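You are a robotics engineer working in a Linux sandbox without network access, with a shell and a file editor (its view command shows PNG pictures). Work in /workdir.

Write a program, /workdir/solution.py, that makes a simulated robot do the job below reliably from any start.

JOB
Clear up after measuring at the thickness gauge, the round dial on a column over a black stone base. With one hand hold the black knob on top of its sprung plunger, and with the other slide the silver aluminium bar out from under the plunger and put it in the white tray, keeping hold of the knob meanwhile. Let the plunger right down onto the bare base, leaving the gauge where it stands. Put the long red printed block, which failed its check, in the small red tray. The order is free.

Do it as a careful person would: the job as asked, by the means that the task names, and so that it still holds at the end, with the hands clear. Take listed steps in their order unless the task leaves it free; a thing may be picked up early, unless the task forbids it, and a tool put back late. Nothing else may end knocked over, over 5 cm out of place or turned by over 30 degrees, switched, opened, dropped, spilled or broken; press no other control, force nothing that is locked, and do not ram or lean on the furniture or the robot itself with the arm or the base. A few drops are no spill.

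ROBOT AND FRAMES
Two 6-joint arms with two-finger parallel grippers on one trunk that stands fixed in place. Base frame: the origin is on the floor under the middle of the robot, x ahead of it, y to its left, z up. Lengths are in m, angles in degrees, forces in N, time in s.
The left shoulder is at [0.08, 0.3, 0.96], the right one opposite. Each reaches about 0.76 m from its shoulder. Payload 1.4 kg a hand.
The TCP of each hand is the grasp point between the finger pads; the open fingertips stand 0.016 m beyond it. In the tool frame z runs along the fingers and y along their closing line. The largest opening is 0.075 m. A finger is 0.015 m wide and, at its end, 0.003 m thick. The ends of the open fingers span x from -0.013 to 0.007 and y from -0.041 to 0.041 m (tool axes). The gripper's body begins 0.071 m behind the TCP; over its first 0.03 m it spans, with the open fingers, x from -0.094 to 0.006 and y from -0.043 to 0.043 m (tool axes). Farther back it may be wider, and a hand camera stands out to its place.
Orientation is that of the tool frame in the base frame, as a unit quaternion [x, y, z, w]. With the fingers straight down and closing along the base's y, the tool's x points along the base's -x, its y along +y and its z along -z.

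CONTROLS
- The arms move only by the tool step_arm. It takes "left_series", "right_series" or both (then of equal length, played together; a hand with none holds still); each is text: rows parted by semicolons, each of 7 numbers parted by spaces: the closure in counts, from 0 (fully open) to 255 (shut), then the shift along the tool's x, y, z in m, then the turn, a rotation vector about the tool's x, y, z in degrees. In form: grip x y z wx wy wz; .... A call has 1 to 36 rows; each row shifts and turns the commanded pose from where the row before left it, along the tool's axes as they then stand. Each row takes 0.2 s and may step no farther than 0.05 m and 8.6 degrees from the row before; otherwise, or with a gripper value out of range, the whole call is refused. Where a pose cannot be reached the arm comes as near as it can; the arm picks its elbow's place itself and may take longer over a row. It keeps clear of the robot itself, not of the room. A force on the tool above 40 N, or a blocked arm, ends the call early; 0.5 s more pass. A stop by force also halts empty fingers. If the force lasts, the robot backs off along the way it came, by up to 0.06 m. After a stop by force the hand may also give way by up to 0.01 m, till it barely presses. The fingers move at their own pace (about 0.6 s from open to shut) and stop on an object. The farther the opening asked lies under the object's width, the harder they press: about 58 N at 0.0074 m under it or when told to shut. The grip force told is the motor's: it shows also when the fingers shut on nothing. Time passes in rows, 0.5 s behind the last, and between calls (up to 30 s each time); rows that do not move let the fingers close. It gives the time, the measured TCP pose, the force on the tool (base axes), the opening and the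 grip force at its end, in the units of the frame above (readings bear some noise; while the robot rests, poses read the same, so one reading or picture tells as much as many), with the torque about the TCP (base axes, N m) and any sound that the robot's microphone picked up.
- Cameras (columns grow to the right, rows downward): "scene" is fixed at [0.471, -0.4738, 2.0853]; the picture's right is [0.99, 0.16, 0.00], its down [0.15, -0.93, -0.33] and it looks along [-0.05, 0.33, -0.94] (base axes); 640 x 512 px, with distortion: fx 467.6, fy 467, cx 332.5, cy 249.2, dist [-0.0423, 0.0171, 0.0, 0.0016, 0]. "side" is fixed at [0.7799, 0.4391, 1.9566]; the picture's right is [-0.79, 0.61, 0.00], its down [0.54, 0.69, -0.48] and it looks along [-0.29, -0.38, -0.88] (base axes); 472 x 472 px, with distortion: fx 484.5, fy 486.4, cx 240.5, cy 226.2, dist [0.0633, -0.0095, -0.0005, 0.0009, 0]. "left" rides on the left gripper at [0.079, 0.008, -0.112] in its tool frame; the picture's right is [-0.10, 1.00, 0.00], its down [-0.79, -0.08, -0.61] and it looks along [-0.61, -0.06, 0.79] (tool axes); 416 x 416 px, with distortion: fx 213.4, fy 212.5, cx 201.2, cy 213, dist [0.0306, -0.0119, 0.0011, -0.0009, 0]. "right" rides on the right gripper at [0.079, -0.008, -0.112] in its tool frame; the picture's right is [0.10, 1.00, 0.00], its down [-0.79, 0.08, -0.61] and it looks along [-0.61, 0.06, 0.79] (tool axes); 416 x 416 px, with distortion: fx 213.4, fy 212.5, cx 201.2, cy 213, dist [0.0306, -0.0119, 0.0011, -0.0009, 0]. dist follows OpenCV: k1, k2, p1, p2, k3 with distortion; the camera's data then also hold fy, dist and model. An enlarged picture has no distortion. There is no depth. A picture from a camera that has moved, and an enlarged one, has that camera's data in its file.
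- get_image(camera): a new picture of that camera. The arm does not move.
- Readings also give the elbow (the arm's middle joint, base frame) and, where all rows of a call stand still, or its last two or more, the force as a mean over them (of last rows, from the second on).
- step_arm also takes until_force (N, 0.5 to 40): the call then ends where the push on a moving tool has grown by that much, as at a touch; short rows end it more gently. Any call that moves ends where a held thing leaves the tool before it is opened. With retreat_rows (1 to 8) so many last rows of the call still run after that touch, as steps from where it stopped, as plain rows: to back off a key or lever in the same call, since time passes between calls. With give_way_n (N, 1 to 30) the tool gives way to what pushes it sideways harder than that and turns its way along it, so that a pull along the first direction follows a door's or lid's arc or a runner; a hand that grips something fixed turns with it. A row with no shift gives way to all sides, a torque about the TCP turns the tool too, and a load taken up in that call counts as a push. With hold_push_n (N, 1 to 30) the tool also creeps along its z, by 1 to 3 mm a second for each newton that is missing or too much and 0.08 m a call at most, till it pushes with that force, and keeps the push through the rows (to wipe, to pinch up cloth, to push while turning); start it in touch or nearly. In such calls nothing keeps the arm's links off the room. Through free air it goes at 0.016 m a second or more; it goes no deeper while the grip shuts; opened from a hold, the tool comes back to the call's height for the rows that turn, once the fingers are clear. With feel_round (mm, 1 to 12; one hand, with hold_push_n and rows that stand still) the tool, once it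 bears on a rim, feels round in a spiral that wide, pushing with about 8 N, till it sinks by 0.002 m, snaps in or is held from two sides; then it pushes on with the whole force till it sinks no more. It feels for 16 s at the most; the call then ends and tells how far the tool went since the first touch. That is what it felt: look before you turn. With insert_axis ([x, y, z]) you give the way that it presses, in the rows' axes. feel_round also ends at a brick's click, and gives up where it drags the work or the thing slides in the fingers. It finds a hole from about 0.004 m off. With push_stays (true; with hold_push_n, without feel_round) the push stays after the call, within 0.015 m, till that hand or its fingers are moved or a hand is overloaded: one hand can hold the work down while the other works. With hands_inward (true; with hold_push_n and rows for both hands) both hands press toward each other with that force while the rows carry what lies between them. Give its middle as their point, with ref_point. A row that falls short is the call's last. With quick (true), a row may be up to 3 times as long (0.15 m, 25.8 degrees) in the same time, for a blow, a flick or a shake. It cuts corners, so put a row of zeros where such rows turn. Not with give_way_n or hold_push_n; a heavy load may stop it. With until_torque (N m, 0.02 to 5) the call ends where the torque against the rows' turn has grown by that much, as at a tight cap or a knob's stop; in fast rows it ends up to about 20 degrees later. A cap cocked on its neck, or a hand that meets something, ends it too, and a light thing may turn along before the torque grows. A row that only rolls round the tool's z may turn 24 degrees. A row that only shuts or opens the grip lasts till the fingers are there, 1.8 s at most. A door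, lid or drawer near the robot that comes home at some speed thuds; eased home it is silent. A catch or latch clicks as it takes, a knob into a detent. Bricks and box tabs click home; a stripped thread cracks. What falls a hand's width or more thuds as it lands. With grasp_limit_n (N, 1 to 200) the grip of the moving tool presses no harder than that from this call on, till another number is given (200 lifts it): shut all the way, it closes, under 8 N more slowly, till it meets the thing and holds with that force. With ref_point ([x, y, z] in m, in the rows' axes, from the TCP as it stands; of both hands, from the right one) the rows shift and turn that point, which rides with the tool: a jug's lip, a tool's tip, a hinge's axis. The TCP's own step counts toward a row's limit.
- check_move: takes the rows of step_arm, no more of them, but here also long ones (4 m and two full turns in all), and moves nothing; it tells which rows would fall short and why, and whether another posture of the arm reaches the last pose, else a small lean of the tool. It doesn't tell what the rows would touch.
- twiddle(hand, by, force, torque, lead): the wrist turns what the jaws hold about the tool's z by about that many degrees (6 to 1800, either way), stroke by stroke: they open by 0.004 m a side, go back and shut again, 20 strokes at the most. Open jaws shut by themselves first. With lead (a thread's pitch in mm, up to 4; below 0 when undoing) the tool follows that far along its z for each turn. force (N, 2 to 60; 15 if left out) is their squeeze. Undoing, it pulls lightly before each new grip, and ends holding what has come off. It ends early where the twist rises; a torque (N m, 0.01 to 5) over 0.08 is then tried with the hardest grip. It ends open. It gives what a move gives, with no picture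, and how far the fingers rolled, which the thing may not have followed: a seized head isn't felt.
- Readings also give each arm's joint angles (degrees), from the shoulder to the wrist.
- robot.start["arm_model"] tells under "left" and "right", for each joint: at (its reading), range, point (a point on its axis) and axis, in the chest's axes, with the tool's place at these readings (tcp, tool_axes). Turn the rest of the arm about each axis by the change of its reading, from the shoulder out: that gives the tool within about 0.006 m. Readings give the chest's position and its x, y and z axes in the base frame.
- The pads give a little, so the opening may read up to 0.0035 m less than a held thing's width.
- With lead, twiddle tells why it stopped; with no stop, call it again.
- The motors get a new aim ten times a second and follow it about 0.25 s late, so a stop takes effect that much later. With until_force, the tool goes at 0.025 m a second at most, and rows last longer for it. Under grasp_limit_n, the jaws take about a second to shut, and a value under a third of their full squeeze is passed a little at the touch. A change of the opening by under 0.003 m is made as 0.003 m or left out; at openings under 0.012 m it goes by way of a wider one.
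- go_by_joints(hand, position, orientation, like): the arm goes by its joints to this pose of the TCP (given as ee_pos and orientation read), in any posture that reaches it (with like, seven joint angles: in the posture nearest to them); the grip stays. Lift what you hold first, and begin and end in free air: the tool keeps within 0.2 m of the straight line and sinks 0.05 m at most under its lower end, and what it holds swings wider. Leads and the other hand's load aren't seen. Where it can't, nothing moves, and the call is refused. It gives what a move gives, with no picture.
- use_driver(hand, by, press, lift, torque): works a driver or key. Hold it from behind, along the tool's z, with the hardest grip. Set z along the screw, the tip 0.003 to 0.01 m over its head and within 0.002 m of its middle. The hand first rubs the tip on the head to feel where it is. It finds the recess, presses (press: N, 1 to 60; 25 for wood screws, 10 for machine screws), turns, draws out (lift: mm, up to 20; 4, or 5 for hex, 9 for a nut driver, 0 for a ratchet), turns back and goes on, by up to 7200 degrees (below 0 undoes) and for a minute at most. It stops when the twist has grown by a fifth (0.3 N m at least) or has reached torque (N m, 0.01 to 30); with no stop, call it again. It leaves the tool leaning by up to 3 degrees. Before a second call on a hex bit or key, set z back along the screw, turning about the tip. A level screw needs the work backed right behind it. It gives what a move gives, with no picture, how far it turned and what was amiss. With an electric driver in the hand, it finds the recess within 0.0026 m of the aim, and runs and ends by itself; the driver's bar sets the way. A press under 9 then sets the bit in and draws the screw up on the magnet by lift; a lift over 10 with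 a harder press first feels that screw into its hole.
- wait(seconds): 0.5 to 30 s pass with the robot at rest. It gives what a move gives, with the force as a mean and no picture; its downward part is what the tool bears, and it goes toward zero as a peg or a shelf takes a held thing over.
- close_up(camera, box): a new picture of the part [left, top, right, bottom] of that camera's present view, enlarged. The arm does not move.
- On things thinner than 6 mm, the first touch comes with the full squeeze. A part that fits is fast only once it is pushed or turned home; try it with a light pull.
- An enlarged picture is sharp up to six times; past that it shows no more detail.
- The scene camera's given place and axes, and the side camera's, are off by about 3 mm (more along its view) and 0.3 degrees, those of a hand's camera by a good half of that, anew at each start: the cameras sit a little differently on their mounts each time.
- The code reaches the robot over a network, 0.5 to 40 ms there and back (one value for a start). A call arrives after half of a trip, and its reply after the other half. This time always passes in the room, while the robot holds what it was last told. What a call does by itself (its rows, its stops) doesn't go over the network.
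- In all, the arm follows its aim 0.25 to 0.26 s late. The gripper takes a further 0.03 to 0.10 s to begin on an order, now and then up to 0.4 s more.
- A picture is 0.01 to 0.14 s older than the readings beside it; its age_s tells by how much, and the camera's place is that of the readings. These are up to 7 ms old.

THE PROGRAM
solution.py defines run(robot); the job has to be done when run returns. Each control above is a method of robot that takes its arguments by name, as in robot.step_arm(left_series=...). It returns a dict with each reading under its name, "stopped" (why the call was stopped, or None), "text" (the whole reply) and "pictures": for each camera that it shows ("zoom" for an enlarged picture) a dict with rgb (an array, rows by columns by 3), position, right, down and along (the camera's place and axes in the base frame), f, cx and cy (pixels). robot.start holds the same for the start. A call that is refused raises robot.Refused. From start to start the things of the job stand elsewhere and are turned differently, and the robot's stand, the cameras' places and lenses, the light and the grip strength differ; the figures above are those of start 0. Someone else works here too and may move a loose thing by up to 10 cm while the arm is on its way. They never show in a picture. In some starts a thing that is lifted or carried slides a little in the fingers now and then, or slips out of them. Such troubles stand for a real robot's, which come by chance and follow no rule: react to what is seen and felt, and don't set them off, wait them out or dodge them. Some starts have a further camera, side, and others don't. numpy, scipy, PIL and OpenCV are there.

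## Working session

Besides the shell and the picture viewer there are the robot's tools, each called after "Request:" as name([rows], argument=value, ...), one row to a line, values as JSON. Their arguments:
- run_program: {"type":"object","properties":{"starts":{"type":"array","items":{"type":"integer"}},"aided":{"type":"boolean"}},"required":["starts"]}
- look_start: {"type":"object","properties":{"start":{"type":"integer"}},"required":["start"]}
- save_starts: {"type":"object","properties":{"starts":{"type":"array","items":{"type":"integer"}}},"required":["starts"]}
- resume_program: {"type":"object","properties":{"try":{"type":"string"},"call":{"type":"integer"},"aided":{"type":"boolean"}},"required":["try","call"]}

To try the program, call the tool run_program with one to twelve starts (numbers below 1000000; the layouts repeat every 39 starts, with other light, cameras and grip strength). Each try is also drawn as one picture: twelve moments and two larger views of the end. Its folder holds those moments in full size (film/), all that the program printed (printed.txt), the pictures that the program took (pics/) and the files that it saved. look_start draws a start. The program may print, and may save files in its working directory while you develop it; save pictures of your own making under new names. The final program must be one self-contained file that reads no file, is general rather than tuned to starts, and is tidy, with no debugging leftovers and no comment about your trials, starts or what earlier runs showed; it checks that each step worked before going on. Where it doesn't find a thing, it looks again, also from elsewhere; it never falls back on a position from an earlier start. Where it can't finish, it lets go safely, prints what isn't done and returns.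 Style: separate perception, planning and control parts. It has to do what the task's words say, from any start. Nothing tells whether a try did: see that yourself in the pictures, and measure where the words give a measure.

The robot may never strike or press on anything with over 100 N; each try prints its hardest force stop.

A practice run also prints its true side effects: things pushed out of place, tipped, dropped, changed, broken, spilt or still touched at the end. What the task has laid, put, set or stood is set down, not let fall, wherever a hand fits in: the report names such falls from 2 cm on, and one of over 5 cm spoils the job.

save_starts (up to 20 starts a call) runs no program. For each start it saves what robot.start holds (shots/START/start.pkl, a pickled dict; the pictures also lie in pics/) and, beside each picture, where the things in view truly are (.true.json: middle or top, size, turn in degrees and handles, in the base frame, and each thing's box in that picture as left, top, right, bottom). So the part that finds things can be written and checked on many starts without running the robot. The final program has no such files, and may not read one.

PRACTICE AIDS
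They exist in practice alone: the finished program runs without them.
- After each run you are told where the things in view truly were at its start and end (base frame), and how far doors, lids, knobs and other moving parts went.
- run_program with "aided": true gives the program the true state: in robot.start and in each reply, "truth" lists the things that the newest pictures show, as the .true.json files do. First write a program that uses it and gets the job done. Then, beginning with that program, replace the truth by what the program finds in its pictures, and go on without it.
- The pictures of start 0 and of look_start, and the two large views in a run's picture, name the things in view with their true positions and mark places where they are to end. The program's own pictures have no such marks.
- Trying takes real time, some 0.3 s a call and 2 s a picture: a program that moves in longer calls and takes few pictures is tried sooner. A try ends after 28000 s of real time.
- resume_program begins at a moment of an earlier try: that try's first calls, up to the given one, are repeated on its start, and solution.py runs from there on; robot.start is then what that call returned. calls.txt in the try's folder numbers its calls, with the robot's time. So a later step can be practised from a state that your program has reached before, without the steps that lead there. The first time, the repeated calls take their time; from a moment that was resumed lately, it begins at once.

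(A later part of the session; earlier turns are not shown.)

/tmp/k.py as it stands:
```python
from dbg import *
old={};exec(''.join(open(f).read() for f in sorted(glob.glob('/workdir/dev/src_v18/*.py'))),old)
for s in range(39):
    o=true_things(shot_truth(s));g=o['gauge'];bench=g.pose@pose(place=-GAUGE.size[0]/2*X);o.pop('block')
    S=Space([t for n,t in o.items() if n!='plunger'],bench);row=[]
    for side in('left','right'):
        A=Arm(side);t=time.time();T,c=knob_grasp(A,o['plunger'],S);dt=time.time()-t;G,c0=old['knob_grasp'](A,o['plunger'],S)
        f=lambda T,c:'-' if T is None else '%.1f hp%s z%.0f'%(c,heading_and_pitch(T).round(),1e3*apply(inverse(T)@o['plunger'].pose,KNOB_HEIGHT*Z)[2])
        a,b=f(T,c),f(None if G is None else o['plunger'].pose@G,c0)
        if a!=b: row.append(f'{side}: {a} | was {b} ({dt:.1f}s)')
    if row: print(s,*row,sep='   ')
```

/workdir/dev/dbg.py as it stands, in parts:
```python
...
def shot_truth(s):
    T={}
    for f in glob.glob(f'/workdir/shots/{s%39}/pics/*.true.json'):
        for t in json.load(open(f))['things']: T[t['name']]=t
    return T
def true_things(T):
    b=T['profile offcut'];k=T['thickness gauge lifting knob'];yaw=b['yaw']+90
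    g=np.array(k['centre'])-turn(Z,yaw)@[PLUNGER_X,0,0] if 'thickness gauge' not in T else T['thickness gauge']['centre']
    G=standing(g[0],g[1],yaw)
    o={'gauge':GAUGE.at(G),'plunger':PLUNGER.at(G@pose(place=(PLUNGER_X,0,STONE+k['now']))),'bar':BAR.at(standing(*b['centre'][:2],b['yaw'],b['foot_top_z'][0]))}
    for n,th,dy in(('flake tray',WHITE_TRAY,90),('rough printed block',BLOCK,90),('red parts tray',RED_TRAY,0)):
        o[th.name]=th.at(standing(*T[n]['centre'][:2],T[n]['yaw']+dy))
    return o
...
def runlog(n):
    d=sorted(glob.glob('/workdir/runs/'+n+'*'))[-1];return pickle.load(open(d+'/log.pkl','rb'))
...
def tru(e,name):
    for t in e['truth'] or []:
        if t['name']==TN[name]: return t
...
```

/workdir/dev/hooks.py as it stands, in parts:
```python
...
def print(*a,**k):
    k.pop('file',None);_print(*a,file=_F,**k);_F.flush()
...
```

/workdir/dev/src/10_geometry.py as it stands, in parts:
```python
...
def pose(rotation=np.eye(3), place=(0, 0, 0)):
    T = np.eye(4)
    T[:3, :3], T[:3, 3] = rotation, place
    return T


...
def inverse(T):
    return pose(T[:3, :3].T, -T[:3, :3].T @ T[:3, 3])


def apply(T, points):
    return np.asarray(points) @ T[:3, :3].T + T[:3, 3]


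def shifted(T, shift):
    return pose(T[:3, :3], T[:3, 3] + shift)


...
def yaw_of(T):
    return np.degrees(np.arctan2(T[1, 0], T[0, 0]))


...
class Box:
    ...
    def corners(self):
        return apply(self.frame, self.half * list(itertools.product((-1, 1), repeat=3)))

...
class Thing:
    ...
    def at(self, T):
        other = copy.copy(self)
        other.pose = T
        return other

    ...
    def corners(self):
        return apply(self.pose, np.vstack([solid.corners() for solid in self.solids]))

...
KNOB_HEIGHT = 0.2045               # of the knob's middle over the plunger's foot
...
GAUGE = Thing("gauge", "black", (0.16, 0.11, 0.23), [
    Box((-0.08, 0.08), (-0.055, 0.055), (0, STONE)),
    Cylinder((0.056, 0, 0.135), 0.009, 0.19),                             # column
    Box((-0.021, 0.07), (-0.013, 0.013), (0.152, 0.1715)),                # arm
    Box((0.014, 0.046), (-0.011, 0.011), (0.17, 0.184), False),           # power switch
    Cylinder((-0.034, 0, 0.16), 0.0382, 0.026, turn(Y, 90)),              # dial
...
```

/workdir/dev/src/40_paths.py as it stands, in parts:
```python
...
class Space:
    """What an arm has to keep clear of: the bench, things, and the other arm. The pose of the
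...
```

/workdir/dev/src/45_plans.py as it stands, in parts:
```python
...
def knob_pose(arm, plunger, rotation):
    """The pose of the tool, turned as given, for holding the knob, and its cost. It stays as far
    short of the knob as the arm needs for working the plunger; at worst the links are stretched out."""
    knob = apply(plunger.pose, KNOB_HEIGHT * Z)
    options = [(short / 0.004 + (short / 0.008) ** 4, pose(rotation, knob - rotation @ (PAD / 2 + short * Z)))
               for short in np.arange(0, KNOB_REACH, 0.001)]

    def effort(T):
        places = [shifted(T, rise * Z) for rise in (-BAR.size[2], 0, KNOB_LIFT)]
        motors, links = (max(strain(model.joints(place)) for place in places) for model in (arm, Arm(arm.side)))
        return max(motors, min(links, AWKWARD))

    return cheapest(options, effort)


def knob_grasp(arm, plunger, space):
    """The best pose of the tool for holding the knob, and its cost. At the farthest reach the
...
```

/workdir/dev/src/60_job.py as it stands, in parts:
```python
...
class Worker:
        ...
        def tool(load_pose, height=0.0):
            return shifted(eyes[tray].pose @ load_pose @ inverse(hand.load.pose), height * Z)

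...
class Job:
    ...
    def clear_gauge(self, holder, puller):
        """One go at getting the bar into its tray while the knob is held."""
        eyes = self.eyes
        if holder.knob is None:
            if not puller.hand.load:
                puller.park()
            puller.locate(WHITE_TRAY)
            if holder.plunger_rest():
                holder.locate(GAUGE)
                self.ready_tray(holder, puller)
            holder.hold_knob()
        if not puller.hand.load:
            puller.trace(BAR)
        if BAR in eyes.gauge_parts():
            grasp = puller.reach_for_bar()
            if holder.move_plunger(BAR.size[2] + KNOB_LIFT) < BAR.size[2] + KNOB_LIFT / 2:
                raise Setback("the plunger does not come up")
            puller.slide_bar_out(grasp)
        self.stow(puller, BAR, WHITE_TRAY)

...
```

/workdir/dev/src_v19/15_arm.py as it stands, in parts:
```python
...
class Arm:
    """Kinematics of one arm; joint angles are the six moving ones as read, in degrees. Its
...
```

Request:
resume_program(try="033_start556", call=87, aided=true)

```text
start 556: the program ran to its end; ended at 304 s after 135 calls; force stops 0; side effects: flake tray was pushed out of place; picture: runs/034_start556/film.png
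truly, at the start (base frame, m): thickness gauge lifting knob middle [0.514, -0.33, 1.087], slid to 0.0195 (shut 0.0, open 0.04); profile offcut middle [0.525, -0.327, 0.91], turned -135.0 degrees; flake tray middle [0.774, -0.243, 0.88], turned -105.0 degrees; rough printed block middle [0.342, -0.53, 0.872], turned -74.0 degrees; red parts tray middle [0.387, -0.694, 0.873], turned 164.0 degrees; thickness gauge zero button middle [0.502, -0.319, 1.003], slid to -0.0 (shut 0.0, open 0.003); thickness gauge middle [0.537, -0.354, 0.975], turned -135.0 degrees; thickness gauge power switch middle [0.558, -0.374, 1.037], turned to -12.0 degrees (shut -12.0, open 12.0); assembly bench fittings drawer middle [0.69, -0.365, 0.745], slid to 0.0 (shut 0.0, open 0.33); printed knob middle [0.587, -0.615, 0.871], turned -135.0 degrees
truly, at the end (base frame, m): thickness gauge lifting knob middle [0.514, -0.331, 1.067], slid to -0.0 (shut 0.0, open 0.04); profile offcut middle [0.496, -0.565, 0.874], turned 164.0 degrees; flake tray middle [0.492, -0.563, 0.88], turned -140.0 degrees; rough printed block middle [0.392, -0.694, 0.876], turned -107.0 degrees; red parts tray middle [0.393, -0.695, 0.873], turned 162.0 degrees; thickness gauge zero button middle [0.502, -0.319, 1.003], slid to -0.0 (shut 0.0, open 0.003); thickness gauge power switch middle [0.558, -0.375, 1.037], turned to -12.0 degrees (shut -12.0, open 12.0); thickness gauge middle [0.537, -0.354, 0.975], turned -135.0 degrees; printed knob middle [0.587, -0.615, 0.871], turned -135.0 degrees; ribbon roll middle [0.552, -0.693, 0.881], turned -135.0 degrees; ribbon roll middle [0.488, -0.757, 0.881], turned -135.0 degrees; assembly bench prints drawer middle [0.301, -0.753, 0.745], slid to 0.0 (shut 0.0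, open 0.33); battery cell middle [0.392, -0.831, 0.869], turned -135.0 degrees; layer-shifted test cube middle [0.679, -0.596, 0.87], turned -126.0 degrees; unfinished test cube middle [0.658, -0.643, 0.867], turned -117.0 degrees
truly, parts that move: thickness gauge lifting knob slides from 0 (shut) to 40 (open) mm: 19.5 at the start, -0 to 23.9 on the way, -0 at the end; thickness gauge zero button slides from 0 (shut) to 3 (open) mm: -0 at the start, -0 to -0 on the way, -0 at the end; thickness gauge power switch turns from -12 (shut) to 12 (open) degrees: -12 at the start, -12 to -12 on the way, -12 at the end; assembly bench fittings drawer slides from 0 (shut) to 330 (open) mm: 0 at the start, 0 to 0 on the way, 0 at the end; assembly bench prints drawer slides from 0 (shut) to 330 (open) mm: 0 at the start, 0 to 0 on the way, 0 at the end; tag printer print button slides from 0 (shut) to 3 (open) mm: -0 at the start, -0 to -0 on the way, -0 at the end; tag printer power switch turns from -12 (shut) to 12 (open) degrees: -12 at the start, -12 to -12 on the way, -12 at the end; first printed roller bearing slides from 0 (shut) to 6 (open) mm: 0 at the start, 0 to 0 on the way, 0 at the end
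```

```bash
cd /workdir/runs; cut -c1-190 034_start556/log.txt | sed -n '8,140p'
```

```text
 153.4   examine#5 scene red tray 0.43 [ 0.4   -0.701  0.873] -14 [0.43]
 153.4   examine#6 scene red tray 0.61 [ 0.399 -0.698  0.873] -19 [0.61]
 153.4   examine#8 scene block 0.00 [ 0.399 -0.697  0.872] -17 [0.67]
 153.4   examine#9 scene block 0.05 [ 0.412 -0.846  0.872] 56 [0.23]
 153.4   examine#10 scene block 0.38 [ 0.401 -0.698  0.872] -21 [0.4]
 153.4   examine#11 scene block -0.34 [ 0.369 -0.702  0.88 ] 79 [0.18]
 153.4   examine#12 scene block 0.49 [ 0.399 -0.687  0.88 ] -17 [0.5]
 153.4   examine#13 scene block 0.10 [ 0.405 -0.842  0.88 ] 45 [0.32]
 153.4   examine#14 scene block 0.29 [ 0.393 -0.708  0.88 ] -15 [0.3]
 153.4   examine#15 scene block 0.00 [ 0.69  -0.576  0.88 ] 54 [0.19]
 153.4   examine#16 side block -0.24 [ 0.377 -0.683  0.872] 75 [0.36]
 153.4   examine#17 side block 0.44 [ 0.392 -0.693  0.872] -17 [0.75]
 153.4   examine#18 side block 0.38 [ 0.392 -0.693  0.872] -17 [0.67]
 153.4   examine#19 side block 0.43 [ 0.392 -0.693  0.872] -17 [0.75]
 153.4   examine#20 side block 0.05 [ 0.692 -0.584  0.872] 45 [0.39]
 153.4   examine#21 side block -0.24 [ 0.368 -0.687  0.88 ] 75 [0.31]
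 153.4   examine#22 side block -0.37 [ 0.363 -0.704  0.88 ] 73 [0.26]
 153.4   examine#23 side block 0.09 [ 0.379 -0.737  0.88 ] -13 [0.24]
 153.4   examine#24 side block 0.07 [ 0.689 -0.597  0.88 ] 45 [0.35]
 153.4   examine#25 scene white tray 0.89 [ 0.499 -0.566  0.88 ] -50 [0.89]
 153.4 stand_down l 
 153.4 stand_down r 
 153.4    plan end_grasp w20 o40 hp[ 0. 28.] x-48 c1.1
 153.4 park r 
 174.1 locate r white tray
 174.1   examine#26 scene white tray 0.89 [ 0.499 -0.566  0.88 ] -50 [0.89]
 174.1   examine#27 side white tray 0.86 [ 0.492 -0.565  0.88 ] -50 [0.86]
 174.1 locate l gauge
 174.1   examine#28 scene gauge 0.72 [ 0.544 -0.355  0.975] -45 [0.72 0.78 0.71]
 174.1   examine#29 side gauge 0.70 [ 0.537 -0.357  0.975] -45 [0.7  0.81 0.65]
 174.1 spheres_at_knob l 
 174.1 choose_grip l 
 174.1    plan end_grasp w20 o40 hp[ 0. 28.] x-48 c1.1
 174.1    plan end_grasp w20 o40 hp[ 0. 38.] x-16 c0.5
 174.1 hold_knob l 
 174.1 choose_grip l 
 179.7    open l [] 75.1 0.2
 179.7 view l gauge,plunger,bar
 184.2   mount left 0.81 [-0.8 -0.2  1.2]
 184.2   look#31 l gauge,plunger,bar 3 [0.62 0.68 0.79] [252  82 216] corr [  7.9   0.7 -12.1] [1.2 1.5 0.5] own [-0.2 -0.  -0.4  0.4 -0.3  0.2  0.3]
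 187.3   look#32 l gauge,plunger 2 [0.78 0.64] [212 126] corr [ 0.9 -0.  -0. ] [ 0.6 -0.9 -0.3] own [ 0.   0.   0.1 -0.1]
 194.8   look#33 l gauge,plunger 2 [0.84 0.7 ] [170 155] corr [-0.7  0.6 -0.3] [-0.2 -0.   0. ] own [ 0.1  0.1 -0.1 -0. ]
 194.8 align l gauge,plunger
 194.8   look#34 l gauge,plunger 2 [0.84 0.72] [170 155] corr [ 0.1 -0.1 -0.8] [0. 0. 0.] own [ 0.1 -0.   0.   0. ]
 200.1    grip l (20,) 20.8 16.9
 200.1 trace r bar
 200.1 reach_for_bar r 
 200.1    plan end_grasp w20 o40 hp[ 0. 28.] x-48 c1.1
 202.8    open r [] 75.1 0.1
 202.8 view r gauge,bar,plunger
 206.6   mount right 0.75 [ 3.5 -0.8 -1.6]
 206.6   look#36 r gauge,bar,plunger 2 [0.76 0.5  0.4 ] [362  83  73] corr [ 0.2 -3.1  0.8] [-2.  -1.9  0.3] own [-0.1  0.6 -0.6 -0.1  0.1  0.2 -0.3]
 206.6    plan end_grasp w20 o40 hp[ 0. 28.] x-48 c1.1
 210.4    open r ['40.0'] 40.0 0.0
 212.2 close_in r 
 212.2   look#37 r gauge,bar,plunger 3 [0.65 0.59 0.44] [387  46  50] corr [-0.1 -1.7  0. ] [0.1 0.1 0. ] own [-0.2  0.1  0.2  0.   0.   0.2 -0.2]
 212.2    plan end_grasp w20 o40 hp[ 0. 30.] x-48 c1.0
 212.2 align r gauge,bar,plunger
 219.8    creep r 6 len 34 off [1.4 1.8 1.2 2.5 1.9 2.9] F [-0.5, -0.5, 0.8]
 221.9    settle r 2 [-1.2  0.3 -2.6] -> [ 0.3 -1.1  1.3] 0.9
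 221.9   look#38 r gauge,bar,plunger 3 [0.61 0.71 0.75] [377  31  32] corr [ 0.3 -0.2 -0.4] [0.  0.1 0.1] own [ 0.1 -0.   0.1 -0.  -0.1  0.  -0.1]
 221.9 move_plunger l 
 228.0    settle l 3 [-0.9  0.7  9.1] -> [-0.3  0.7  5.8] 2.9
 228.0    creep l 5 len 12 off [0.3 1.1 0.8 0.8 0.7] F [6.8, -9.3, -2.2]
 228.0 slide_bar_out r 
 228.0 take_end r 
 228.0 take r bar
 229.8    grip r (40,) 19.4 33.5
 229.8    load 0.62/16 0.76/23 [-0.1  0.  -0.1] 0.1
 229.8   look#39 r gauge,plunger 2 [0.75 0.89] [321  38] corr [-0.1  0.4  0. ] [0.1 0.1 0.1] own [-0.6  0.  -0.3 -0.2]
 237.9    creep r 8 len 49 off [0.6 0.7 1.1 0.9 1.6 1.3 1.1 1.6] F [3.9, -2.1, -0.8]
 237.9 let_go r 
 239.5    open r ['40.0'] 40.5 0.1
 239.5 close_in r 
 239.5   look#40 r gauge,bar,plunger 3 [0.61 0.67 0.53] [384  49  44] corr [-0.2  0.4  0.2] [-0.1  0.   0.1] own [ 0.1  0.5 -0.2  0.   0.1 -0.2 -0.2]
 239.5    plan end_grasp w20 o40 hp[ 0. 38.] x-16 c0.5
 239.5 align r gauge,bar,plunger
 245.1    creep r 5 len 33 off [1.6 1.2 0.6 1.7 2.3] F [-0.5, 0.0, 0.2]
 246.0    settle r 1 [ 1.3 -1.2  1.5] -> [-0.5  0.3  1.1] 0.7
 246.0   look#41 r gauge,bar,plunger 3 [0.62 0.72 0.57] [285  60  49] corr [ 0.  -0.9  0.3] [-0.  -0.1 -0.2] own [0.  0.  0.  0.  0.  0.1 0.1]
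 246.0 take_end r 
 246.0 take r bar
 248.1    grip r (40,) 19.2 35.4
 248.1    load 0.70/38 0.78/36 [-0.1  0.   0.5] 0.2
 248.1   look#42 r gauge,plunger 2 [0.73 0.56] [277  52] corr [-0.1  0.   0. ] [0. 0. 0.] own [-0.7  0.   0.  -0. ]
 254.5    creep r 6 len 33 off [0.7 1.9 1.7 2.3 2.4 1.5] F [1.1, -0.9, -2.0]
 254.5 depart r 
 256.3 put r bar,white tray
 256.3 locate r white tray
 256.3   examine#43 side white tray 0.83 [ 0.492 -0.565  0.88 ] -50 [0.83]
 256.3 lay r white tray
 256.3 carry_over r white tray
 261.1    load 0.66/52 0.66/54 [-0.1  0.1 -0.5] 0.4
 261.1   look#44 r white tray 1 [0.69] [414] corr [ 1.9  2.5 -0.8] [0.2 0.2 0.4] own [-0.3 -0.3 -0.1]
 261.1 align r white tray
 264.1    creep r 2 len 12 off [1.5 0.8] F [1.1, -0.8, 1.6]
 264.1    load 0.56/61 0.58/59 [-0.  -0.   0.5] 0.2
 264.1   look#45 r white tray 1 [0.7] [416] corr [-0.2  0.2 -0. ] [-0.   0.1 -0. ] own [ 0. -0.  0.]
 264.1 descend r 
 265.9    creep r 1 len 5 off [1.2] F [-0.2, -0.6, 2.1]
 266.8    creep r 1 len 6 off [1.6] F [1.0, -1.4, 1.9]
 267.7    creep r 1 len 7 off [2.6] F [-0.9, 0.5, 0.5]
 268.7    creep r 1 len 5 off [1.4] F [-1.3, 0.2, 1.7]
 269.6    creep r 1 len 8 off [1.9] F [0.1, 0.1, 3.2]
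 270.5    creep r 1 len 7 off [0.8] F [0.7, -0.1, 1.8]
 271.5    creep r 1 len 6 off [1.4] F [2.0, -2.2, 1.8]
 272.4    creep r 1 len 6 off [1.6] F [-0.8, -1.4, 2.6]
 272.4 let_go r 
 273.5    open r ['25.0'] 25.4 0.1
 273.5 rise_from r white tray
 275.6    creep r 2 len 12 off [0.8 0.2] F [4.4, -2.7, -1.1]
 275.6 depart r 
 277.3   look#46 r white tray 1 [0.69] [420] corr [-0.2 -0.2 -1. ] [ 0.2 -0.1 -0.1] own [0.3 0.6 0.1]
 277.3   round#47 0.021 True 0.85/338 [ 0.498 -0.566  0.875] tilt 1
 277.3 park r 
 280.7 lower_plunger l 
 280.7 move_plunger l 
 290.9    settle l 3 [ 0.2  1.2 -4.7] -> [-1.1 -0.2 -4.5] 2.3
 290.9    creep l 8 len 31 off [0.4 0.5 0.5 0.7 1.2 0.7 0.4 1.1] F [0.8, -1.1, 1.9]
 290.9 leave_knob l 
 292.3    open l [] 74.8 0.0
 292.3 depart l 
 296.8   look#48 l gauge,plunger 2 [0.65 0.76] [276  82] corr [-0.2 -1.   0.3] [ 0.4 -0.  -0.5] own [ 0.1 -0.1  0.1  0.6]
 296.8 stand_down l 
 296.8 stand_down r 
 296.8 park l 
 303.2 park r 
real 574 s, cpu 40
```

```bash
cd /workdir/dev; export OMP_NUM_THREADS=1; PYTHONPATH=.:$PYTHONPATH python - <<'E'
from dbg import *
L=runlog('034_start556')
for f in L['follow']:
    if f[0]=='left' and (190<f[1]<229 or 280<f[1]<292):
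        print('%.1f'%f[1],'want',np.round(f[2][-1][1:4],1),'order',np.round(f[6][1:4],1),'got',np.round(f[3][1:4],1),np.round(Arm('left').tool(f[3])[:3,3],4),np.round(f[5][1:4],1),f[8])
for k,e in enumerate(L['fits']):
    P=dict(e['end']).get('plunger');p=tru(e,'plunger')
    if P is not None and p: print(k,e['t'],p['now'],np.round(1000*apply(inverse(e['hands']['left'][0])@P,KNOB_HEIGHT*Z),1),np.round(P[2,3]-0.9,4))
E
```

```text
194.8 want [ 69.8  27.6 -30.3] order [ 70.9  26.7 -29.9] got [ 69.3  28.6 -31.3] [ 0.4982 -0.3161  1.1335] [ 0.9 -1.4  0.9] [-5.3, 8.1, -0.3]
223.6 want [ 69.9  26.1 -29.1] order [ 71.3  24.5 -28. ] got [ 69.6  27.2 -29.4] [ 0.4988 -0.3162  1.1346] [ 1.1 -2.2  1.1] [-3.3, 5.5, -0.7]
225.1 want [ 70.5  23.7 -27.2] order [ 72.1  21.3 -25.9] got [ 70.4  25.  -27.8] [ 0.4995 -0.3166  1.1358] [ 1.2 -3.   1.5] [-4.5, 6.2, -0.2]
226.2 want [ 70.3  24.6 -28.2] order [ 70.9  21.3 -26.9] got [ 70.5  24.2 -27. ] [ 0.4988 -0.3167  1.1387] [ 1.  -2.7  0.6] [0.9, 0.0, -1.1]
227.1 want [ 70.4  23.9 -27.3] order [ 70.8  20.9 -26.9] got [ 70.4  23.9 -26.2] [ 0.4989 -0.3167  1.1386] [ 1.  -2.7 -0.1] [0.4, 0.2, -1.7]
228.0 want [ 70.3  23.6 -26.6] order [ 70.7  20.6 -26.9] got [ 70.5  23.9 -26.7] [ 0.499  -0.3165  1.1391] [ 0.8 -3.  -0. ] [6.8, -9.3, -2.2]
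282.2 want [ 69.4  27.7 -29.3] order [ 69.7  25.  -29.5] got [ 70.2  25.8 -28.6] [ 0.4992 -0.3166  1.1353] [ 0.3 -1.7 -0.5] [3.1, -4.4, -1.6]
283.6 want [ 69.8  28.4 -30.7] order [ 69.5  27.  -31.5] got [ 70.   27.8 -31.1] [ 0.4992 -0.3166  1.1311] [ 0.1 -1.2 -0.3] [4.0, -5.4, -1.2]
284.9 want [ 69.9  30.1 -32.9] order [ 69.4  29.1 -33.4] got [ 69.6  30.3 -33.4] [ 0.4991 -0.3166  1.1241] [ 0.3 -1.4  0.1] [3.8, -5.8, -0.3]
286.8 want [ 69.6  32.3 -35.1] order [ 69.3  31.1 -35.2] got [ 69.4  32.4 -35.3] [ 0.4991 -0.3168  1.1167] [ 0.4 -1.5  0.2] [-0.4, 0.8, -0.6]
288.1 want [ 69.5  34.  -36.9] order [ 70.5  32.8 -36.9] got [ 69.6  33.3 -36.7] [ 0.4985 -0.3173  1.1126] [ 0.4 -1.   0.1] [-4.3, 5.4, 1.3]
289.1 want [ 69.6  33.6 -36.5] order [ 70.6  32.8 -36.2] got [ 69.6  33.5 -37. ] [ 0.4989 -0.3168  1.1126] [ 0.4 -1.   0.5] [-1.8, 1.8, 1.0]
290.0 want [ 69.6  33.8 -36.8] order [ 70.6  33.  -36.1] got [ 69.6  33.8 -37.6] [ 0.4988 -0.3165  1.1126] [ 0.5 -1.   1. ] [5.1, -6.2, 2.7]
290.9 want [ 69.6  34.  -37.4] order [ 70.7  33.3 -36.1] got [ 69.6  33.8 -37.6] [ 0.4999 -0.3158  1.1124] [ 0.5 -0.8  1.2] [0.8, -1.1, 1.9]
0 153.4 0.0195 [-206.4 -628.5    8. ] 0.0141
28 174.1 0.0195 [-206.6 -628.7    7.2] 0.0143
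29 174.1 0.0195 [-201.6 -622.5    4.9] 0.0138
31 184.2 0.0195 [-121.2  -15.6   69.8] 0.035
32 187.3 0.0195 [ 1.9  2.2 59. ] 0.0193
33 194.8 0.0195 [ 1.   0.4 16.6] 0.0201
34 194.8 0.0195 [ 0.1  0.4 16.7] 0.0207
36 206.6 0.0195 [ 2.   3.3 21.8] 0.0194
37 212.2 0.0195 [-1.5  1.1 15. ] 0.0201
38 221.9 0.0195 [-1.5 -0.2 16. ] 0.0205
39 229.8 0.0235 [ 0.7  0.7 15.1] 0.0238
40 239.5 0.0237 [ 1.2  0.5 16.2] 0.0239
41 246.0 0.0237 [ 0.7  1.5 14.6] 0.0237
42 248.1 0.0236 [ 3.3  1.1 14.3] 0.0211
48 296.8 -0.0 [-19.2   1.8  68.3] 0.0004
```

```bash
cd /workdir/dev; export OMP_NUM_THREADS=1; sed -i 's#BAR.size\[2\] + KNOB_LIFT / 2:#BAR.size[2] + KNOB_LIFT / 3:#' src/60_job.py; grep -n "KNOB_LIFT /" src/*; ./mk.sh; rm -rf src_v20; cp -r src src_v20
```

```text
src/60_job.py:611:            if holder.move_plunger(BAR.size[2] + KNOB_LIFT) < BAR.size[2] + KNOB_LIFT / 3:
2763 ../solution.py
```

Request:
run_program(starts=[673,712,615,589,592,617], aided=true)

```text
start 673: the program ran to its end; ended at 301 s after 212 calls; force stops 0; side effects: none; picture: runs/035_start673/film.png
truly, at the start (base frame, m): thickness gauge lifting knob middle [0.514, -0.33, 1.087], slid to 0.0195 (shut 0.0, open 0.04); profile offcut middle [0.525, -0.327, 0.91], turned -135.0 degrees; flake tray middle [0.774, -0.243, 0.88], turned -105.0 degrees; rough printed block middle [0.342, -0.53, 0.872], turned -74.0 degrees; red parts tray middle [0.387, -0.694, 0.873], turned 164.0 degrees; thickness gauge zero button middle [0.502, -0.319, 1.003], slid to -0.0 (shut 0.0, open 0.003); thickness gauge middle [0.537, -0.354, 0.975], turned -135.0 degrees; thickness gauge power switch middle [0.558, -0.374, 1.037], turned to -12.0 degrees (shut -12.0, open 12.0); assembly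 bench fittings drawer middle [0.69, -0.365, 0.745], slid to 0.0 (shut 0.0, open 0.33); printed knob middle [0.587, -0.615, 0.871], turned -135.0 degrees
truly, at the end (base frame, m): thickness gauge lifting knob middle [0.515, -0.332, 1.067], slid to -0.0 (shut 0.0, open 0.04); profile offcut middle [0.757, -0.242, 0.874], turned -172.0 degrees; flake tray middle [0.755, -0.245, 0.88], turned -115.0 degrees; rough printed block middle [0.388, -0.695, 0.876], turned -107.0 degrees; red parts tray middle [0.39, -0.694, 0.873], turned 164.0 degrees; thickness gauge zero button middle [0.503, -0.32, 1.003], slid to -0.0 (shut 0.0, open 0.003); thickness gauge power switch middle [0.559, -0.376, 1.037], turned to -12.0 degrees (shut -12.0, open 12.0); thickness gauge middle [0.538, -0.355, 0.975], turned -135.0 degrees; printed knob middle [0.587, -0.615, 0.871], turned -135.0 degrees; ribbon roll middle [0.552, -0.693, 0.881], turned -135.0 degrees; ribbon roll middle [0.488, -0.757, 0.881], turned -135.0 degrees; assembly bench prints drawer middle [0.301, -0.753, 0.745], slid to 0.0 (shut 0.0, open 0.33); battery cell middle [0.392, -0.831, 0.869], turned -135.0 degrees; layer-shifted test cube middle [0.679, -0.596, 0.87], turned -126.0 degrees; unfinished test cube middle [0.658, -0.643, 0.867], turned -117.0 degrees
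truly, parts that move: thickness gauge lifting knob slides from 0 (shut) to 40 (open) mm: 19.5 at the start, 0 to 29.6 on the way, -0 at the end; thickness gauge zero button slides from 0 (shut) to 3 (open) mm: -0 at the start, -0 to -0 on the way, -0 at the end; thickness gauge power switch turns from -12 (shut) to 12 (open) degrees: -12 at the start, -12 to -12 on the way, -12 at the end; assembly bench fittings drawer slides from 0 (shut) to 330 (open) mm: 0 at the start, 0 to 0 on the way, 0 at the end; assembly bench prints drawer slides from 0 (shut) to 330 (open) mm: 0 at the start, 0 to 0 on the way, 0 at the end; tag printer print button slides from 0 (shut) to 3 (open) mm: -0 at the start, -0 to -0 on the way, -0 at the end; tag printer power switch turns from -12 (shut) to 12 (open) degrees: -12 at the start, -12 to -12 on the way, -12 at the end; first printed roller bearing slides from 0 (shut) to 6 (open) mm: 0 at the start, 0 to 0 on the way, 0 at the end

start 712: the program ran to its end; ended at 66 s after 59 calls; force stops 0; side effects: none; picture: runs/035_start712/film.png
truly, at the start (base frame, m): thickness gauge lifting knob middle [0.514, -0.33, 1.087], slid to 0.0195 (shut 0.0, open 0.04); profile offcut middle [0.525, -0.327, 0.91], turned -135.0 degrees; flake tray middle [0.774, -0.243, 0.88], turned -105.0 degrees; rough printed block middle [0.342, -0.53, 0.872], turned -74.0 degrees; red parts tray middle [0.387, -0.694, 0.873], turned 164.0 degrees; thickness gauge zero button middle [0.502, -0.319, 1.003], slid to -0.0 (shut 0.0, open 0.003); thickness gauge middle [0.537, -0.354, 0.975], turned -135.0 degrees; thickness gauge power switch middle [0.558, -0.374, 1.037], turned to -12.0 degrees (shut -12.0, open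 12.0); assembly bench fittings drawer middle [0.69, -0.365, 0.745], slid to 0.0 (shut 0.0, open 0.33); printed knob middle [0.587, -0.615, 0.871], turned -135.0 degrees
truly, at the end (base frame, m): thickness gauge lifting knob middle [0.514, -0.33, 1.087], slid to 0.0195 (shut 0.0, open 0.04); profile offcut middle [0.525, -0.327, 0.91], turned -135.0 degrees; flake tray middle [0.774, -0.243, 0.88], turned -105.0 degrees; rough printed block middle [0.395, -0.695, 0.876], turned -109.0 degrees; red parts tray middle [0.394, -0.693, 0.873], turned 161.0 degrees; thickness gauge zero button middle [0.502, -0.319, 1.003], slid to -0.0 (shut 0.0, open 0.003); thickness gauge power switch middle [0.558, -0.374, 1.037], turned to -12.0 degrees (shut -12.0, open 12.0); thickness gauge middle [0.537, -0.354, 0.975], turned -135.0 degrees; printed knob middle [0.587, -0.615, 0.871], turned -135.0 degrees; ribbon roll middle [0.552, -0.693, 0.881], turned -135.0 degrees; ribbon roll middle [0.488, -0.757, 0.881], turned -135.0 degrees; assembly bench prints drawer middle [0.301, -0.753, 0.745], slid to 0.0 (shut 0.0, open 0.33); battery cell middle [0.392, -0.831, 0.869], turned -135.0 degrees; layer-shifted test cube middle [0.679, -0.596, 0.87], turned -126.0 degrees; unfinished test cube middle [0.658, -0.643, 0.867], turned -117.0 degrees
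truly, parts that move: thickness gauge lifting knob slides from 0 (shut) to 40 (open) mm: 19.5 at the start, 19.5 to 19.5 on the way, 19.5 at the end; thickness gauge zero button slides from 0 (shut) to 3 (open) mm: -0 at the start, -0 to -0 on the way, -0 at the end; thickness gauge power switch turns from -12 (shut) to 12 (open) degrees: -12 at the start, -12 to -12 on the way, -12 at the end; assembly bench fittings drawer slides from 0 (shut) to 330 (open) mm: 0 at the start, 0 to 0 on the way, 0 at the end; assembly bench prints drawer slides from 0 (shut) to 330 (open) mm: 0 at the start, 0 to 0 on the way, 0 at the end; tag printer print button slides from 0 (shut) to 3 (open) mm: -0 at the start, -0 to -0 on the way, -0 at the end; tag printer power switch turns from -12 (shut) to 12 (open) degrees: -12 at the start, -12 to -12 on the way, -12 at the end
  55.9 the hands cannot reach both the knob and the bar
NOT DONE clearing the gauge the hands cannot reach both the knob and the bar

start 615: the program ran to its end; ended at 304 s after 204 calls; force stops 0; side effects: none; picture: runs/035_start615/film.png
truly, at the start (base frame, m): thickness gauge lifting knob middle [0.585, -0.26, 1.087], slid to 0.0195 (shut 0.0, open 0.04); profile offcut middle [0.596, -0.257, 0.91], turned -135.0 degrees; flake tray middle [0.779, -0.093, 0.88], turned 83.0 degrees; rough printed block middle [0.528, -0.522, 0.872], turned 133.0 degrees; red parts tray middle [0.31, -0.625, 0.873], turned 171.0 degrees; thickness gauge middle [0.608, -0.283, 0.975], turned -135.0 degrees; thickness gauge zero button middle [0.573, -0.248, 1.003], slid to -0.0 (shut 0.0, open 0.003); thickness gauge power switch middle [0.629, -0.304, 1.037], turned to -12.0 degrees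 (shut -12.0, open 12.0); printed knob middle [0.658, -0.544, 0.871], turned -135.0 degrees; assembly bench fittings drawer middle [0.761, -0.294, 0.745], slid to 0.0 (shut 0.0, open 0.33); ribbon roll middle [0.622, -0.622, 0.881], turned -135.0 degrees; assembly bench prints drawer middle [0.372, -0.683, 0.745], slid to 0.0 (shut 0.0, open 0.33); printed bracket middle [0.792, -0.41, 0.877], turned -135.0 degrees; layer-shifted test cube middle [0.749, -0.525, 0.87], turned -126.0 degrees; ribbon roll middle [0.559, -0.686, 0.881], turned -135.0 degrees; unfinished test cube middle [0.728, -0.573, 0.867], turned -117.0 degrees
truly, at the end (base frame, m): thickness gauge lifting knob middle [0.584, -0.258, 1.067], slid to -0.0 (shut 0.0, open 0.04); profile offcut middle [0.783, -0.094, 0.874], turned -164.0 degrees; flake tray middle [0.781, -0.095, 0.88], turned 83.0 degrees; rough printed block middle [0.312, -0.625, 0.876], turned 77.0 degrees; red parts tray middle [0.313, -0.625, 0.873], turned 170.0 degrees; thickness gauge zero button middle [0.572, -0.247, 1.003], slid to -0.0 (shut 0.0, open 0.003); thickness gauge power switch middle [0.628, -0.303, 1.037], turned to -12.0 degrees (shut -12.0, open 12.0); thickness gauge middle [0.607, -0.282, 0.975], turned -135.0 degrees; assembly bench prints drawer middle [0.372, -0.683, 0.745], slid to 0.0 (shut 0.0, open 0.33); ribbon roll middle [0.559, -0.686, 0.881], turned -135.0 degrees; battery cell middle [0.463, -0.76, 0.869], turned -135.0 degrees; ribbon roll middle [0.622, -0.622, 0.881], turned -135.0 degrees; printed knob middle [0.658, -0.544, 0.871], turned -135.0 degrees; battery cell middle [0.4, -0.824, 0.869], turned -135.0 degrees; battery cell middle [0.502, -0.799, 0.869], turned -135.0 degrees
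truly, parts that move: thickness gauge lifting knob slides from 0 (shut) to 40 (open) mm: 19.5 at the start, -0 to 28.9 on the way, -0 at the end; thickness gauge zero button slides from 0 (shut) to 3 (open) mm: -0 at the start, -0 to -0 on the way, -0 at the end; thickness gauge power switch turns from -12 (shut) to 12 (open) degrees: -12 at the start, -12 to -12 on the way, -12 at the end; assembly bench fittings drawer slides from 0 (shut) to 330 (open) mm: 0 at the start, 0 to 0 on the way, 0 at the end; assembly bench prints drawer slides from 0 (shut) to 330 (open) mm: 0 at the start, 0 to 0 on the way, 0 at the end; second printed roller bearing slides from 0 (shut) to 6 (open) mm: 0 at the start, 0 to 0 on the way, 0 at the end; first printed roller bearing slides from 0 (shut) to 6 (open) mm: 0 at the start, 0 to 0 on the way, 0 at the end; second printed housing brass insert slides from 0 (shut) to 6 (open) mm: 0 at the start, 0 to 0 on the way, 0 at the end

start 589: the program ran to its end; ended at 361 s after 267 calls; force stops 0; side effects: none; picture: runs/035_start589/film.png
truly, at the start (base frame, m): thickness gauge lifting knob middle [0.547, -0.32, 1.087], slid to 0.0195 (shut 0.0, open 0.04); profile offcut middle [0.552, -0.31, 0.91], turned -90.0 degrees; flake tray middle [0.699, -0.152, 0.88], turned -23.0 degrees; rough printed block middle [0.622, -0.587, 0.872], turned 72.0 degrees; red parts tray middle [0.621, -0.712, 0.873], turned 180.0 degrees; thickness gauge zero button middle [0.53, -0.32, 1.003], slid to -0.0 (shut 0.0, open 0.003); thickness gauge middle [0.58, -0.32, 0.975], turned -90.0 degrees; assembly bench swatches drawer middle [0.696, 0.33, 0.745], slid to 0.0 (shut 0.0, open 0.33); thickness gauge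 power switch middle [0.61, -0.32, 1.037], turned to -12.0 degrees (shut -12.0, open 12.0); flexible printed bumper middle [0.8, 0.27, 0.87]; flexible printed bumper middle [0.8, 0.37, 0.87]; assembly bench fittings drawer middle [0.696, -0.22, 0.745], slid to 0.0 (shut 0.0, open 0.33)
truly, at the end (base frame, m): thickness gauge lifting knob middle [0.547, -0.32, 1.067], slid to -0.0 (shut 0.0, open 0.04); profile offcut middle [0.706, -0.147, 0.874], turned -78.0 degrees; flake tray middle [0.698, -0.149, 0.88], turned -21.0 degrees; rough printed block middle [0.613, -0.712, 0.876], turned 88.0 degrees; red parts tray middle [0.615, -0.713, 0.873], turned 177.0 degrees; thickness gauge zero button middle [0.53, -0.32, 1.003], slid to -0.0 (shut 0.0, open 0.003); thickness gauge middle [0.58, -0.32, 0.975], turned -90.0 degrees; thickness gauge power switch middle [0.61, -0.32, 1.037], turned to -12.0 degrees (shut -12.0, open 12.0)
truly, parts that move: thickness gauge lifting knob slides from 0 (shut) to 40 (open) mm: 19.5 at the start, -0 to 33.2 on the way, -0 at the end; thickness gauge zero button slides from 0 (shut) to 3 (open) mm: -0 at the start, -0 to -0 on the way, -0 at the end; assembly bench swatches drawer slides from 0 (shut) to 330 (open) mm: 0 at the start, 0 to 0 on the way, 0 at the end; thickness gauge power switch turns from -12 (shut) to 12 (open) degrees: -12 at the start, -12 to -12 on the way, -12 at the end; assembly bench fittings drawer slides from 0 (shut) to 330 (open) mm: 0 at the start, 0 to 0 on the way, 0 at the end; assembly bench prints drawer slides from 0 (shut) to 330 (open) mm: 0 at the start, 0 to 0 on the way, 0 at the end; cell tester cradle spring contact slides from 0 (shut) to 5 (open) mm: -0 at the start, -0 to -0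 on the way, -0 at the end; second printed roller bearing slides from 0 (shut) to 6 (open) mm: 0 at the start, 0 to 0 on the way, 0 at the end

start 592: the program ran to its end; ended at 396 s after 266 calls; force stops 0; side effects: none; picture: runs/035_start592/film.png
truly, at the start (base frame, m): thickness gauge lifting knob middle [0.497, -0.37, 1.087], slid to 0.0195 (shut 0.0, open 0.04); profile offcut middle [0.502, -0.36, 0.91], turned -90.0 degrees; flake tray middle [0.656, -0.219, 0.88], turned 177.0 degrees; rough printed block middle [0.665, -0.595, 0.872], turned -144.0 degrees; red parts tray middle [0.596, -0.72, 0.873], turned -164.0 degrees; assembly bench swatches drawer middle [0.646, 0.28, 0.745], slid to 0.0 (shut 0.0, open 0.33); flexible printed bumper middle [0.75, 0.32, 0.87]; flexible printed bumper middle [0.75, 0.22, 0.87]; thickness gauge zero button middle [0.48, -0.37, 1.003], slid to -0.0 (shut 0.0, open 0.003); thickness gauge middle [0.53, -0.37, 0.975], turned -90.0 degrees; printed housing middle [0.79, 0.1, 0.869], turned -90.0 degrees; spool rewinder crank middle [0.835, 0.287, 0.934], turned to 0.0 degrees (shut 0.0, open 360.0)
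truly, at the end (base frame, m): thickness gauge lifting knob middle [0.497, -0.37, 1.067], slid to -0.0 (shut 0.0, open 0.04); profile offcut middle [0.638, -0.122, 0.874], turned -47.0 degrees; flake tray middle [0.634, -0.121, 0.88], turned -173.0 degrees; rough printed block middle [0.568, -0.704, 0.876], turned -94.0 degrees; red parts tray middle [0.569, -0.706, 0.873], turned 172.0 degrees; thickness gauge zero button middle [0.48, -0.37, 1.003], slid to -0.0 (shut 0.0, open 0.003); thickness gauge middle [0.53, -0.37, 0.975], turned -90.0 degrees; thickness gauge power switch middle [0.56, -0.37, 1.037], turned to -12.0 degrees (shut -12.0, open 12.0)
truly, parts that move: thickness gauge lifting knob slides from 0 (shut) to 40 (open) mm: 19.5 at the start, -0 to 32.8 on the way, -0 at the end; assembly bench swatches drawer slides from 0 (shut) to 330 (open) mm: 0 at the start, 0 to 0 on the way, 0 at the end; thickness gauge zero button slides from 0 (shut) to 3 (open) mm: -0 at the start, -0 to -0 on the way, -0 at the end; spool rewinder crank turns from 0 (shut) to 360 (open) degrees: 0 at the start, 0 to 0 on the way, 0 at the end; thickness gauge power switch turns from -12 (shut) to 12 (open) degrees: -12 at the start, -12 to -12 on the way, -12 at the end; assembly bench fittings drawer slides from 0 (shut) to 330 (open) mm: 0 at the start, 0 to 0 on the way, 0 at the end; assembly bench prints drawer slides from 0 (shut) to 330 (open) mm: 0 at the start, 0 to 0 on the way, 0 at the end; second printed roller bearing slides from 0 (shut) to 6 (open) mm: 0 at the start, 0 to 0 on the way, 0 at the end
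  31.0 the block or the red tray is out of reach
 114.2 the red tray is not where it was
 175.7 the white tray is not where it was

start 617: the program ran to its end; ended at 254 s after 203 calls; force stops 0; side effects: none; picture: runs/035_start617/film.png
truly, at the start (base frame, m): thickness gauge lifting knob middle [0.547, -0.32, 1.087], slid to 0.0195 (shut 0.0, open 0.04); profile offcut middle [0.552, -0.31, 0.91], turned -90.0 degrees; flake tray middle [0.611, -0.04, 0.88], turned 111.0 degrees; rough printed block middle [0.554, -0.512, 0.872], turned 37.0 degrees; red parts tray middle [0.647, -0.713, 0.873], turned 24.0 degrees; thickness gauge zero button middle [0.53, -0.32, 1.003], slid to -0.0 (shut 0.0, open 0.003); thickness gauge middle [0.58, -0.32, 0.975], turned -90.0 degrees; assembly bench swatches drawer middle [0.696, 0.33, 0.745], slid to 0.0 (shut 0.0, open 0.33); thickness gauge power switch middle [0.61, -0.32, 1.037], turned to -12.0 degrees (shut -12.0, open 12.0); flexible printed bumper middle [0.8, 0.27, 0.87]; assembly bench fittings drawer middle [0.696, -0.22, 0.745], slid to 0.0 (shut 0.0, open 0.33)
truly, at the end (base frame, m): thickness gauge lifting knob middle [0.547, -0.32, 1.067], slid to -0.0 (shut 0.0, open 0.04); profile offcut middle [0.62, -0.044, 0.874], turned -19.0 degrees; flake tray middle [0.611, -0.04, 0.88], turned 111.0 degrees; rough printed block middle [0.619, -0.691, 0.876], turned 92.0 degrees; red parts tray middle [0.619, -0.692, 0.873], turned 0.0 degrees; thickness gauge zero button middle [0.531, -0.32, 1.003], slid to -0.0 (shut 0.0, open 0.003); thickness gauge middle [0.58, -0.32, 0.975], turned -90.0 degrees; thickness gauge power switch middle [0.61, -0.32, 1.037], turned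 to -12.0 degrees (shut -12.0, open 12.0)
truly, parts that move: thickness gauge lifting knob slides from 0 (shut) to 40 (open) mm: 19.5 at the start, -0 to 27.9 on the way, -0 at the end; thickness gauge zero button slides from 0 (shut) to 3 (open) mm: -0 at the start, -0 to -0 on the way, -0 at the end; assembly bench swatches drawer slides from 0 (shut) to 330 (open) mm: 0 at the start, 0 to 0 on the way, 0 at the end; thickness gauge power switch turns from -12 (shut) to 12 (open) degrees: -12 at the start, -12 to -12 on the way, -12 at the end; assembly bench fittings drawer slides from 0 (shut) to 330 (open) mm: 0 at the start, 0 to 0 on the way, 0 at the end; assembly bench prints drawer slides from 0 (shut) to 330 (open) mm: 0 at the start, 0 to 0 on the way, 0 at the end; cell tester cradle spring contact slides from 0 (shut) to 5 (open) mm: -0 at the start, -0 to -0 on the way, -0 at the end; second printed roller bearing slides from 0 (shut) to 6 (open) mm: 0 at the start, 0 to 0 on the way, 0 at the end
   5.3 the block or the red tray is out of reach
```

```bash
cd /workdir/dev; export OMP_NUM_THREADS=1; grep -n "gauge" ../runs/035_start712/log.txt | cut -c1-160; sed -i 's/np.arange(0, KNOB_REACH, 0.001)/np.arange(0, KNOB_REACH + 0.01, 0.001)/' src/45_plans.py; PYTHONPATH=.:$PYTHONPATH python - <<'E'
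from dbg import *
L=runlog('035_start712')
o=true_things(shot_truth(712))
for d in (0,0.004,0.008,0.012,0.014):
    sh=d*np.array([0.6,-0.8,0]);g=o['gauge'].at(shifted(o['gauge'].pose,sh));bench=g.pose@pose(place=-GAUGE.size[0]/2*X);P=o['plunger'].at(shifted(o['plunger'].pose,sh))
    T,c=knob_grasp(Arm('left'),P,Space([g],bench));print(d,c)
E
grep -n "SETBACK\|move_tray\|stop_over" ../runs/035_start{589,592,673,615,617}/log.txt | cut -c1-150
```

```text
1:   4.3 locate r gauge
3:   5.2   examine#0 scene gauge 0.72 [ 0.541 -0.362  0.975] -45 [0.72 0.65 0.81]
71:Not done: clearing the gauge, because the hands cannot reach both the knob and the bar.
0 19.55521572015382
0.004 36.81052785309086
0.008 68.81930330865248
0.012 123.75278495840664
0.014 162.56100845223364
../runs/035_start589/log.txt:79:  63.4 move_tray r white tray
../runs/035_start589/log.txt:203: 295.4 move_tray r white tray
../runs/035_start592/log.txt:24:  31.0 SETBACK the block or the red tray is out of reach
../runs/035_start592/log.txt:26:  31.0 move_tray r red tray
../runs/035_start592/log.txt:109: 114.2 SETBACK the red tray is not where it was
../runs/035_start592/log.txt:135: 126.2 move_tray r white tray
../runs/035_start592/log.txt:143: 175.7 SETBACK the white tray is not where it was
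../runs/035_start592/log.txt:159: 181.5 move_tray r white tray
../runs/035_start673/log.txt:77:  58.6 move_tray r white tray
../runs/035_start673/log.txt:197: 251.1 move_tray r white tray
../runs/035_start615/log.txt:84:  60.3 move_tray r white tray
../runs/035_start615/log.txt:207: 253.2 move_tray r white tray
../runs/035_start617/log.txt:16:   5.3 SETBACK the block or the red tray is out of reach
../runs/035_start617/log.txt:18:   5.3 move_tray r red tray
```

```bash
cd /workdir/dev; export OMP_NUM_THREADS=1; PYTHONPATH=.:$PYTHONPATH python /tmp/k.py; PYTHONPATH=.:$PYTHONPATH python - <<'E'
from dbg import *
for s in (10,13,17):
    o=true_things(shot_truth(s));A=Arm('left');print(s,{n:(np.round(t.middle,3).tolist(),round(yaw_of(t.pose))) for n,t in o.items()})
    def d(p):
        v=p-A.root;return np.hypot(np.hypot(*v[:2])-0.02,v[2])
    print('  knob',d(apply(o['plunger'].pose,KNOB_HEIGHT*Z)),'bar corners',np.round(sorted(map(d,o['bar'].corners())),3),'tip max',0.5162+np.hypot(0.2563,0.05))
E
sed -n 100,160p ../runs/035_start592/log.txt | cut -c1-170
```

```text
4   left: 113.1 hp[-52. -21.] z29 | was - (0.2s)
10   left: 19.6 hp[-54. -21.] z19 | was - (0.2s)
30   left: 4.5 hp[-47. -21.] z11 | was - (0.2s)
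32   left: 113.1 hp[-52. -21.] z29 | was - (0.2s)
10 {'gauge': ([0.537, -0.354, 0.975], -45), 'plunger': ([0.514, -0.331, 1.026], -45), 'bar': ([0.525, -0.327, 0.91], -135), 'white tray': ([0.774, -0.243, 0.88], -15), 'block': ([0.342, -0.53, 0.872], 16), 'red tray': ([0.387, -0.694, 0.873], 164)}
  knob 0.7744494052971405 bar corners [0.745 0.747 0.763 0.764 0.765 0.766 0.782 0.784] tip max 0.7773315568827329
13 {'gauge': ([0.679, -0.424, 0.975], -45), 'plunger': ([0.656, -0.401, 1.026], -45), 'bar': ([0.666, -0.398, 0.91], -135), 'white tray': ([0.827, -0.245, 0.88], -19), 'block': ([0.41, -0.683, 0.872], 131), 'red tray': ([0.508, -0.791, 0.873], 133)}
  knob 0.9144723144103455 bar corners [0.893 0.894 0.901 0.903 0.913 0.914 0.921 0.922] tip max 0.7773315568827329
17 {'gauge': ([0.63, -0.37, 0.975], 0), 'plunger': ([0.597, -0.37, 1.026], 0), 'bar': ([0.602, -0.36, 0.91], -90), 'white tray': ([0.656, -0.075, 0.88], -171), 'block': ([0.704, -0.662, 0.872], -67), 'red tray': ([0.592, -0.74, 0.873], 117)}
  knob 0.8545286724754653 bar corners [0.783 0.784 0.796 0.798 0.876 0.877 0.888 0.889] tip max 0.7773315568827329
 106.7    creep r 1 len 8 off [1.] F [-0.2, 0.6, 1.2]
 107.6    creep r 1 len 6 off [0.4] F [-2.0, 2.6, 2.4]
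 107.6 let_go r 
 108.5    open r ['43.0'] 43.2 0.2
 108.5 rise_from r red tray
 110.4    creep r 2 len 12 off [1.2 0.7] F [-0.4, -0.2, -2.4]
 110.4 depart r 
 111.5   look#33 r red tray 0 [0.23] [222] corr [0. 0. 0.] [0. 0. 0.] own [-0.8  0.9  0.4]
 114.2   look#34 r red tray 0 [0.31] [143] corr [0. 0. 0.] [0. 0. 0.] own [0.6 0.2 0.4]
 114.2 SETBACK the red tray is not where it was
 114.2 recover l 
 114.2 recover r 
 116.5 put r block,red tray
 116.5 trace r block
 116.5 inspect r block
 117.6    open r [] 75.0 0.0
 120.4   look#35 r red tray 1 [0.77] [382] corr [ 6.7 -1.9  1. ] [-0.5 -0.2  1.4] own [-0.7  0.4 -1. ]
 120.4   round#36 0.021 True 0.87/165 [ 0.575 -0.705  0.876] tilt 1
 120.4 stand_down l 
 120.4 stand_down r 
 120.4    plan end_grasp w20 o49 hp[-163.   26.] x32 c4.9
 120.4    plan end_grasp w20 o62 hp[-147.   14.] x48 c11.8
 120.4 park l 
 126.2 locate l white tray
 126.2   examine#37 scene white tray 0.80 [ 0.652 -0.223  0.88 ] 87 [0.8]
 126.2   examine#38 side white tray 0.89 [ 0.655 -0.223  0.88 ] 87 [0.89]
 126.2 locate r gauge
 126.2   examine#39 scene gauge 0.71 [ 0.527 -0.374  0.975] 0 [0.71 0.76 0.76]
 126.2   examine#40 side gauge 0.75 [ 0.53  -0.373  0.975] 0 [0.75 0.75 0.78]
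 126.2 spheres_at_knob r 
 126.2 choose_grip r 
 126.2    plan end_grasp w20 o62 hp[-147.   14.] x48 c11.8
 126.2    plan end_grasp w20 o40 hp[180.  32.] x48 c2.2
 126.2    plan end_grasp w20 o62 hp[-147.   14.] x48 c11.8
 126.2    plan end_grasp w20 o40 hp[180.  32.] x48 c2.2
 126.2 move_tray r white tray
 158.3    open r [] 75.0 0.0
 158.3 view r white tray
 168.2   look#41 r white tray 1 [0.58] [394] corr [-7.4 -3.7  2.4] [-0.2  0.  -0.5] own [0.6 0.4 0.3]
 168.2 reach_down r white tray
 171.0    open r ['28.0'] 27.6 0.0
 172.8   look#42 r white tray 0 [0.21] [351] corr [0. 0. 0.] [0. 0. 0.] own [-0.1  0.   0.2]
 175.7   look#43 r white tray 0 [0.22] [337] corr [0. 0. 0.] [0. 0. 0.] own [-0.3  1.4 -0.4]
 175.7 SETBACK the white tray is not where it was
 175.7 recover l 
 175.7 recover r 
 178.1 park l 
 179.0 locate l white tray
 179.0   examine#44 side white tray 0.36 [ 0.654 -0.175  0.88 ] 87 [0.36]
 179.0 park l 
 181.5   examine#45 side white tray 0.35 [ 0.654 -0.177  0.88 ] 87 [0.35]
 181.5   examine#46 scene white tray 0.80 [ 0.653 -0.142  0.88 ] 87 [0.8]
 181.5 locate r gauge
 181.5 spheres_at_knob r 
 181.5 choose_grip r 
 181.5    plan end_grasp w20 o62 hp[-147.   14.] x48 c11.8
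 181.5    plan end_grasp w20 o40 hp[180.  32.] x48 c2.2
 181.5    plan end_grasp w20 o62 hp[-147.   14.] x48 c11.8
 181.5    plan end_grasp w20 o40 hp[180.  32.] x48 c2.2
 181.5 move_tray r white tray
 215.0    open r [] 74.7 0.1
```

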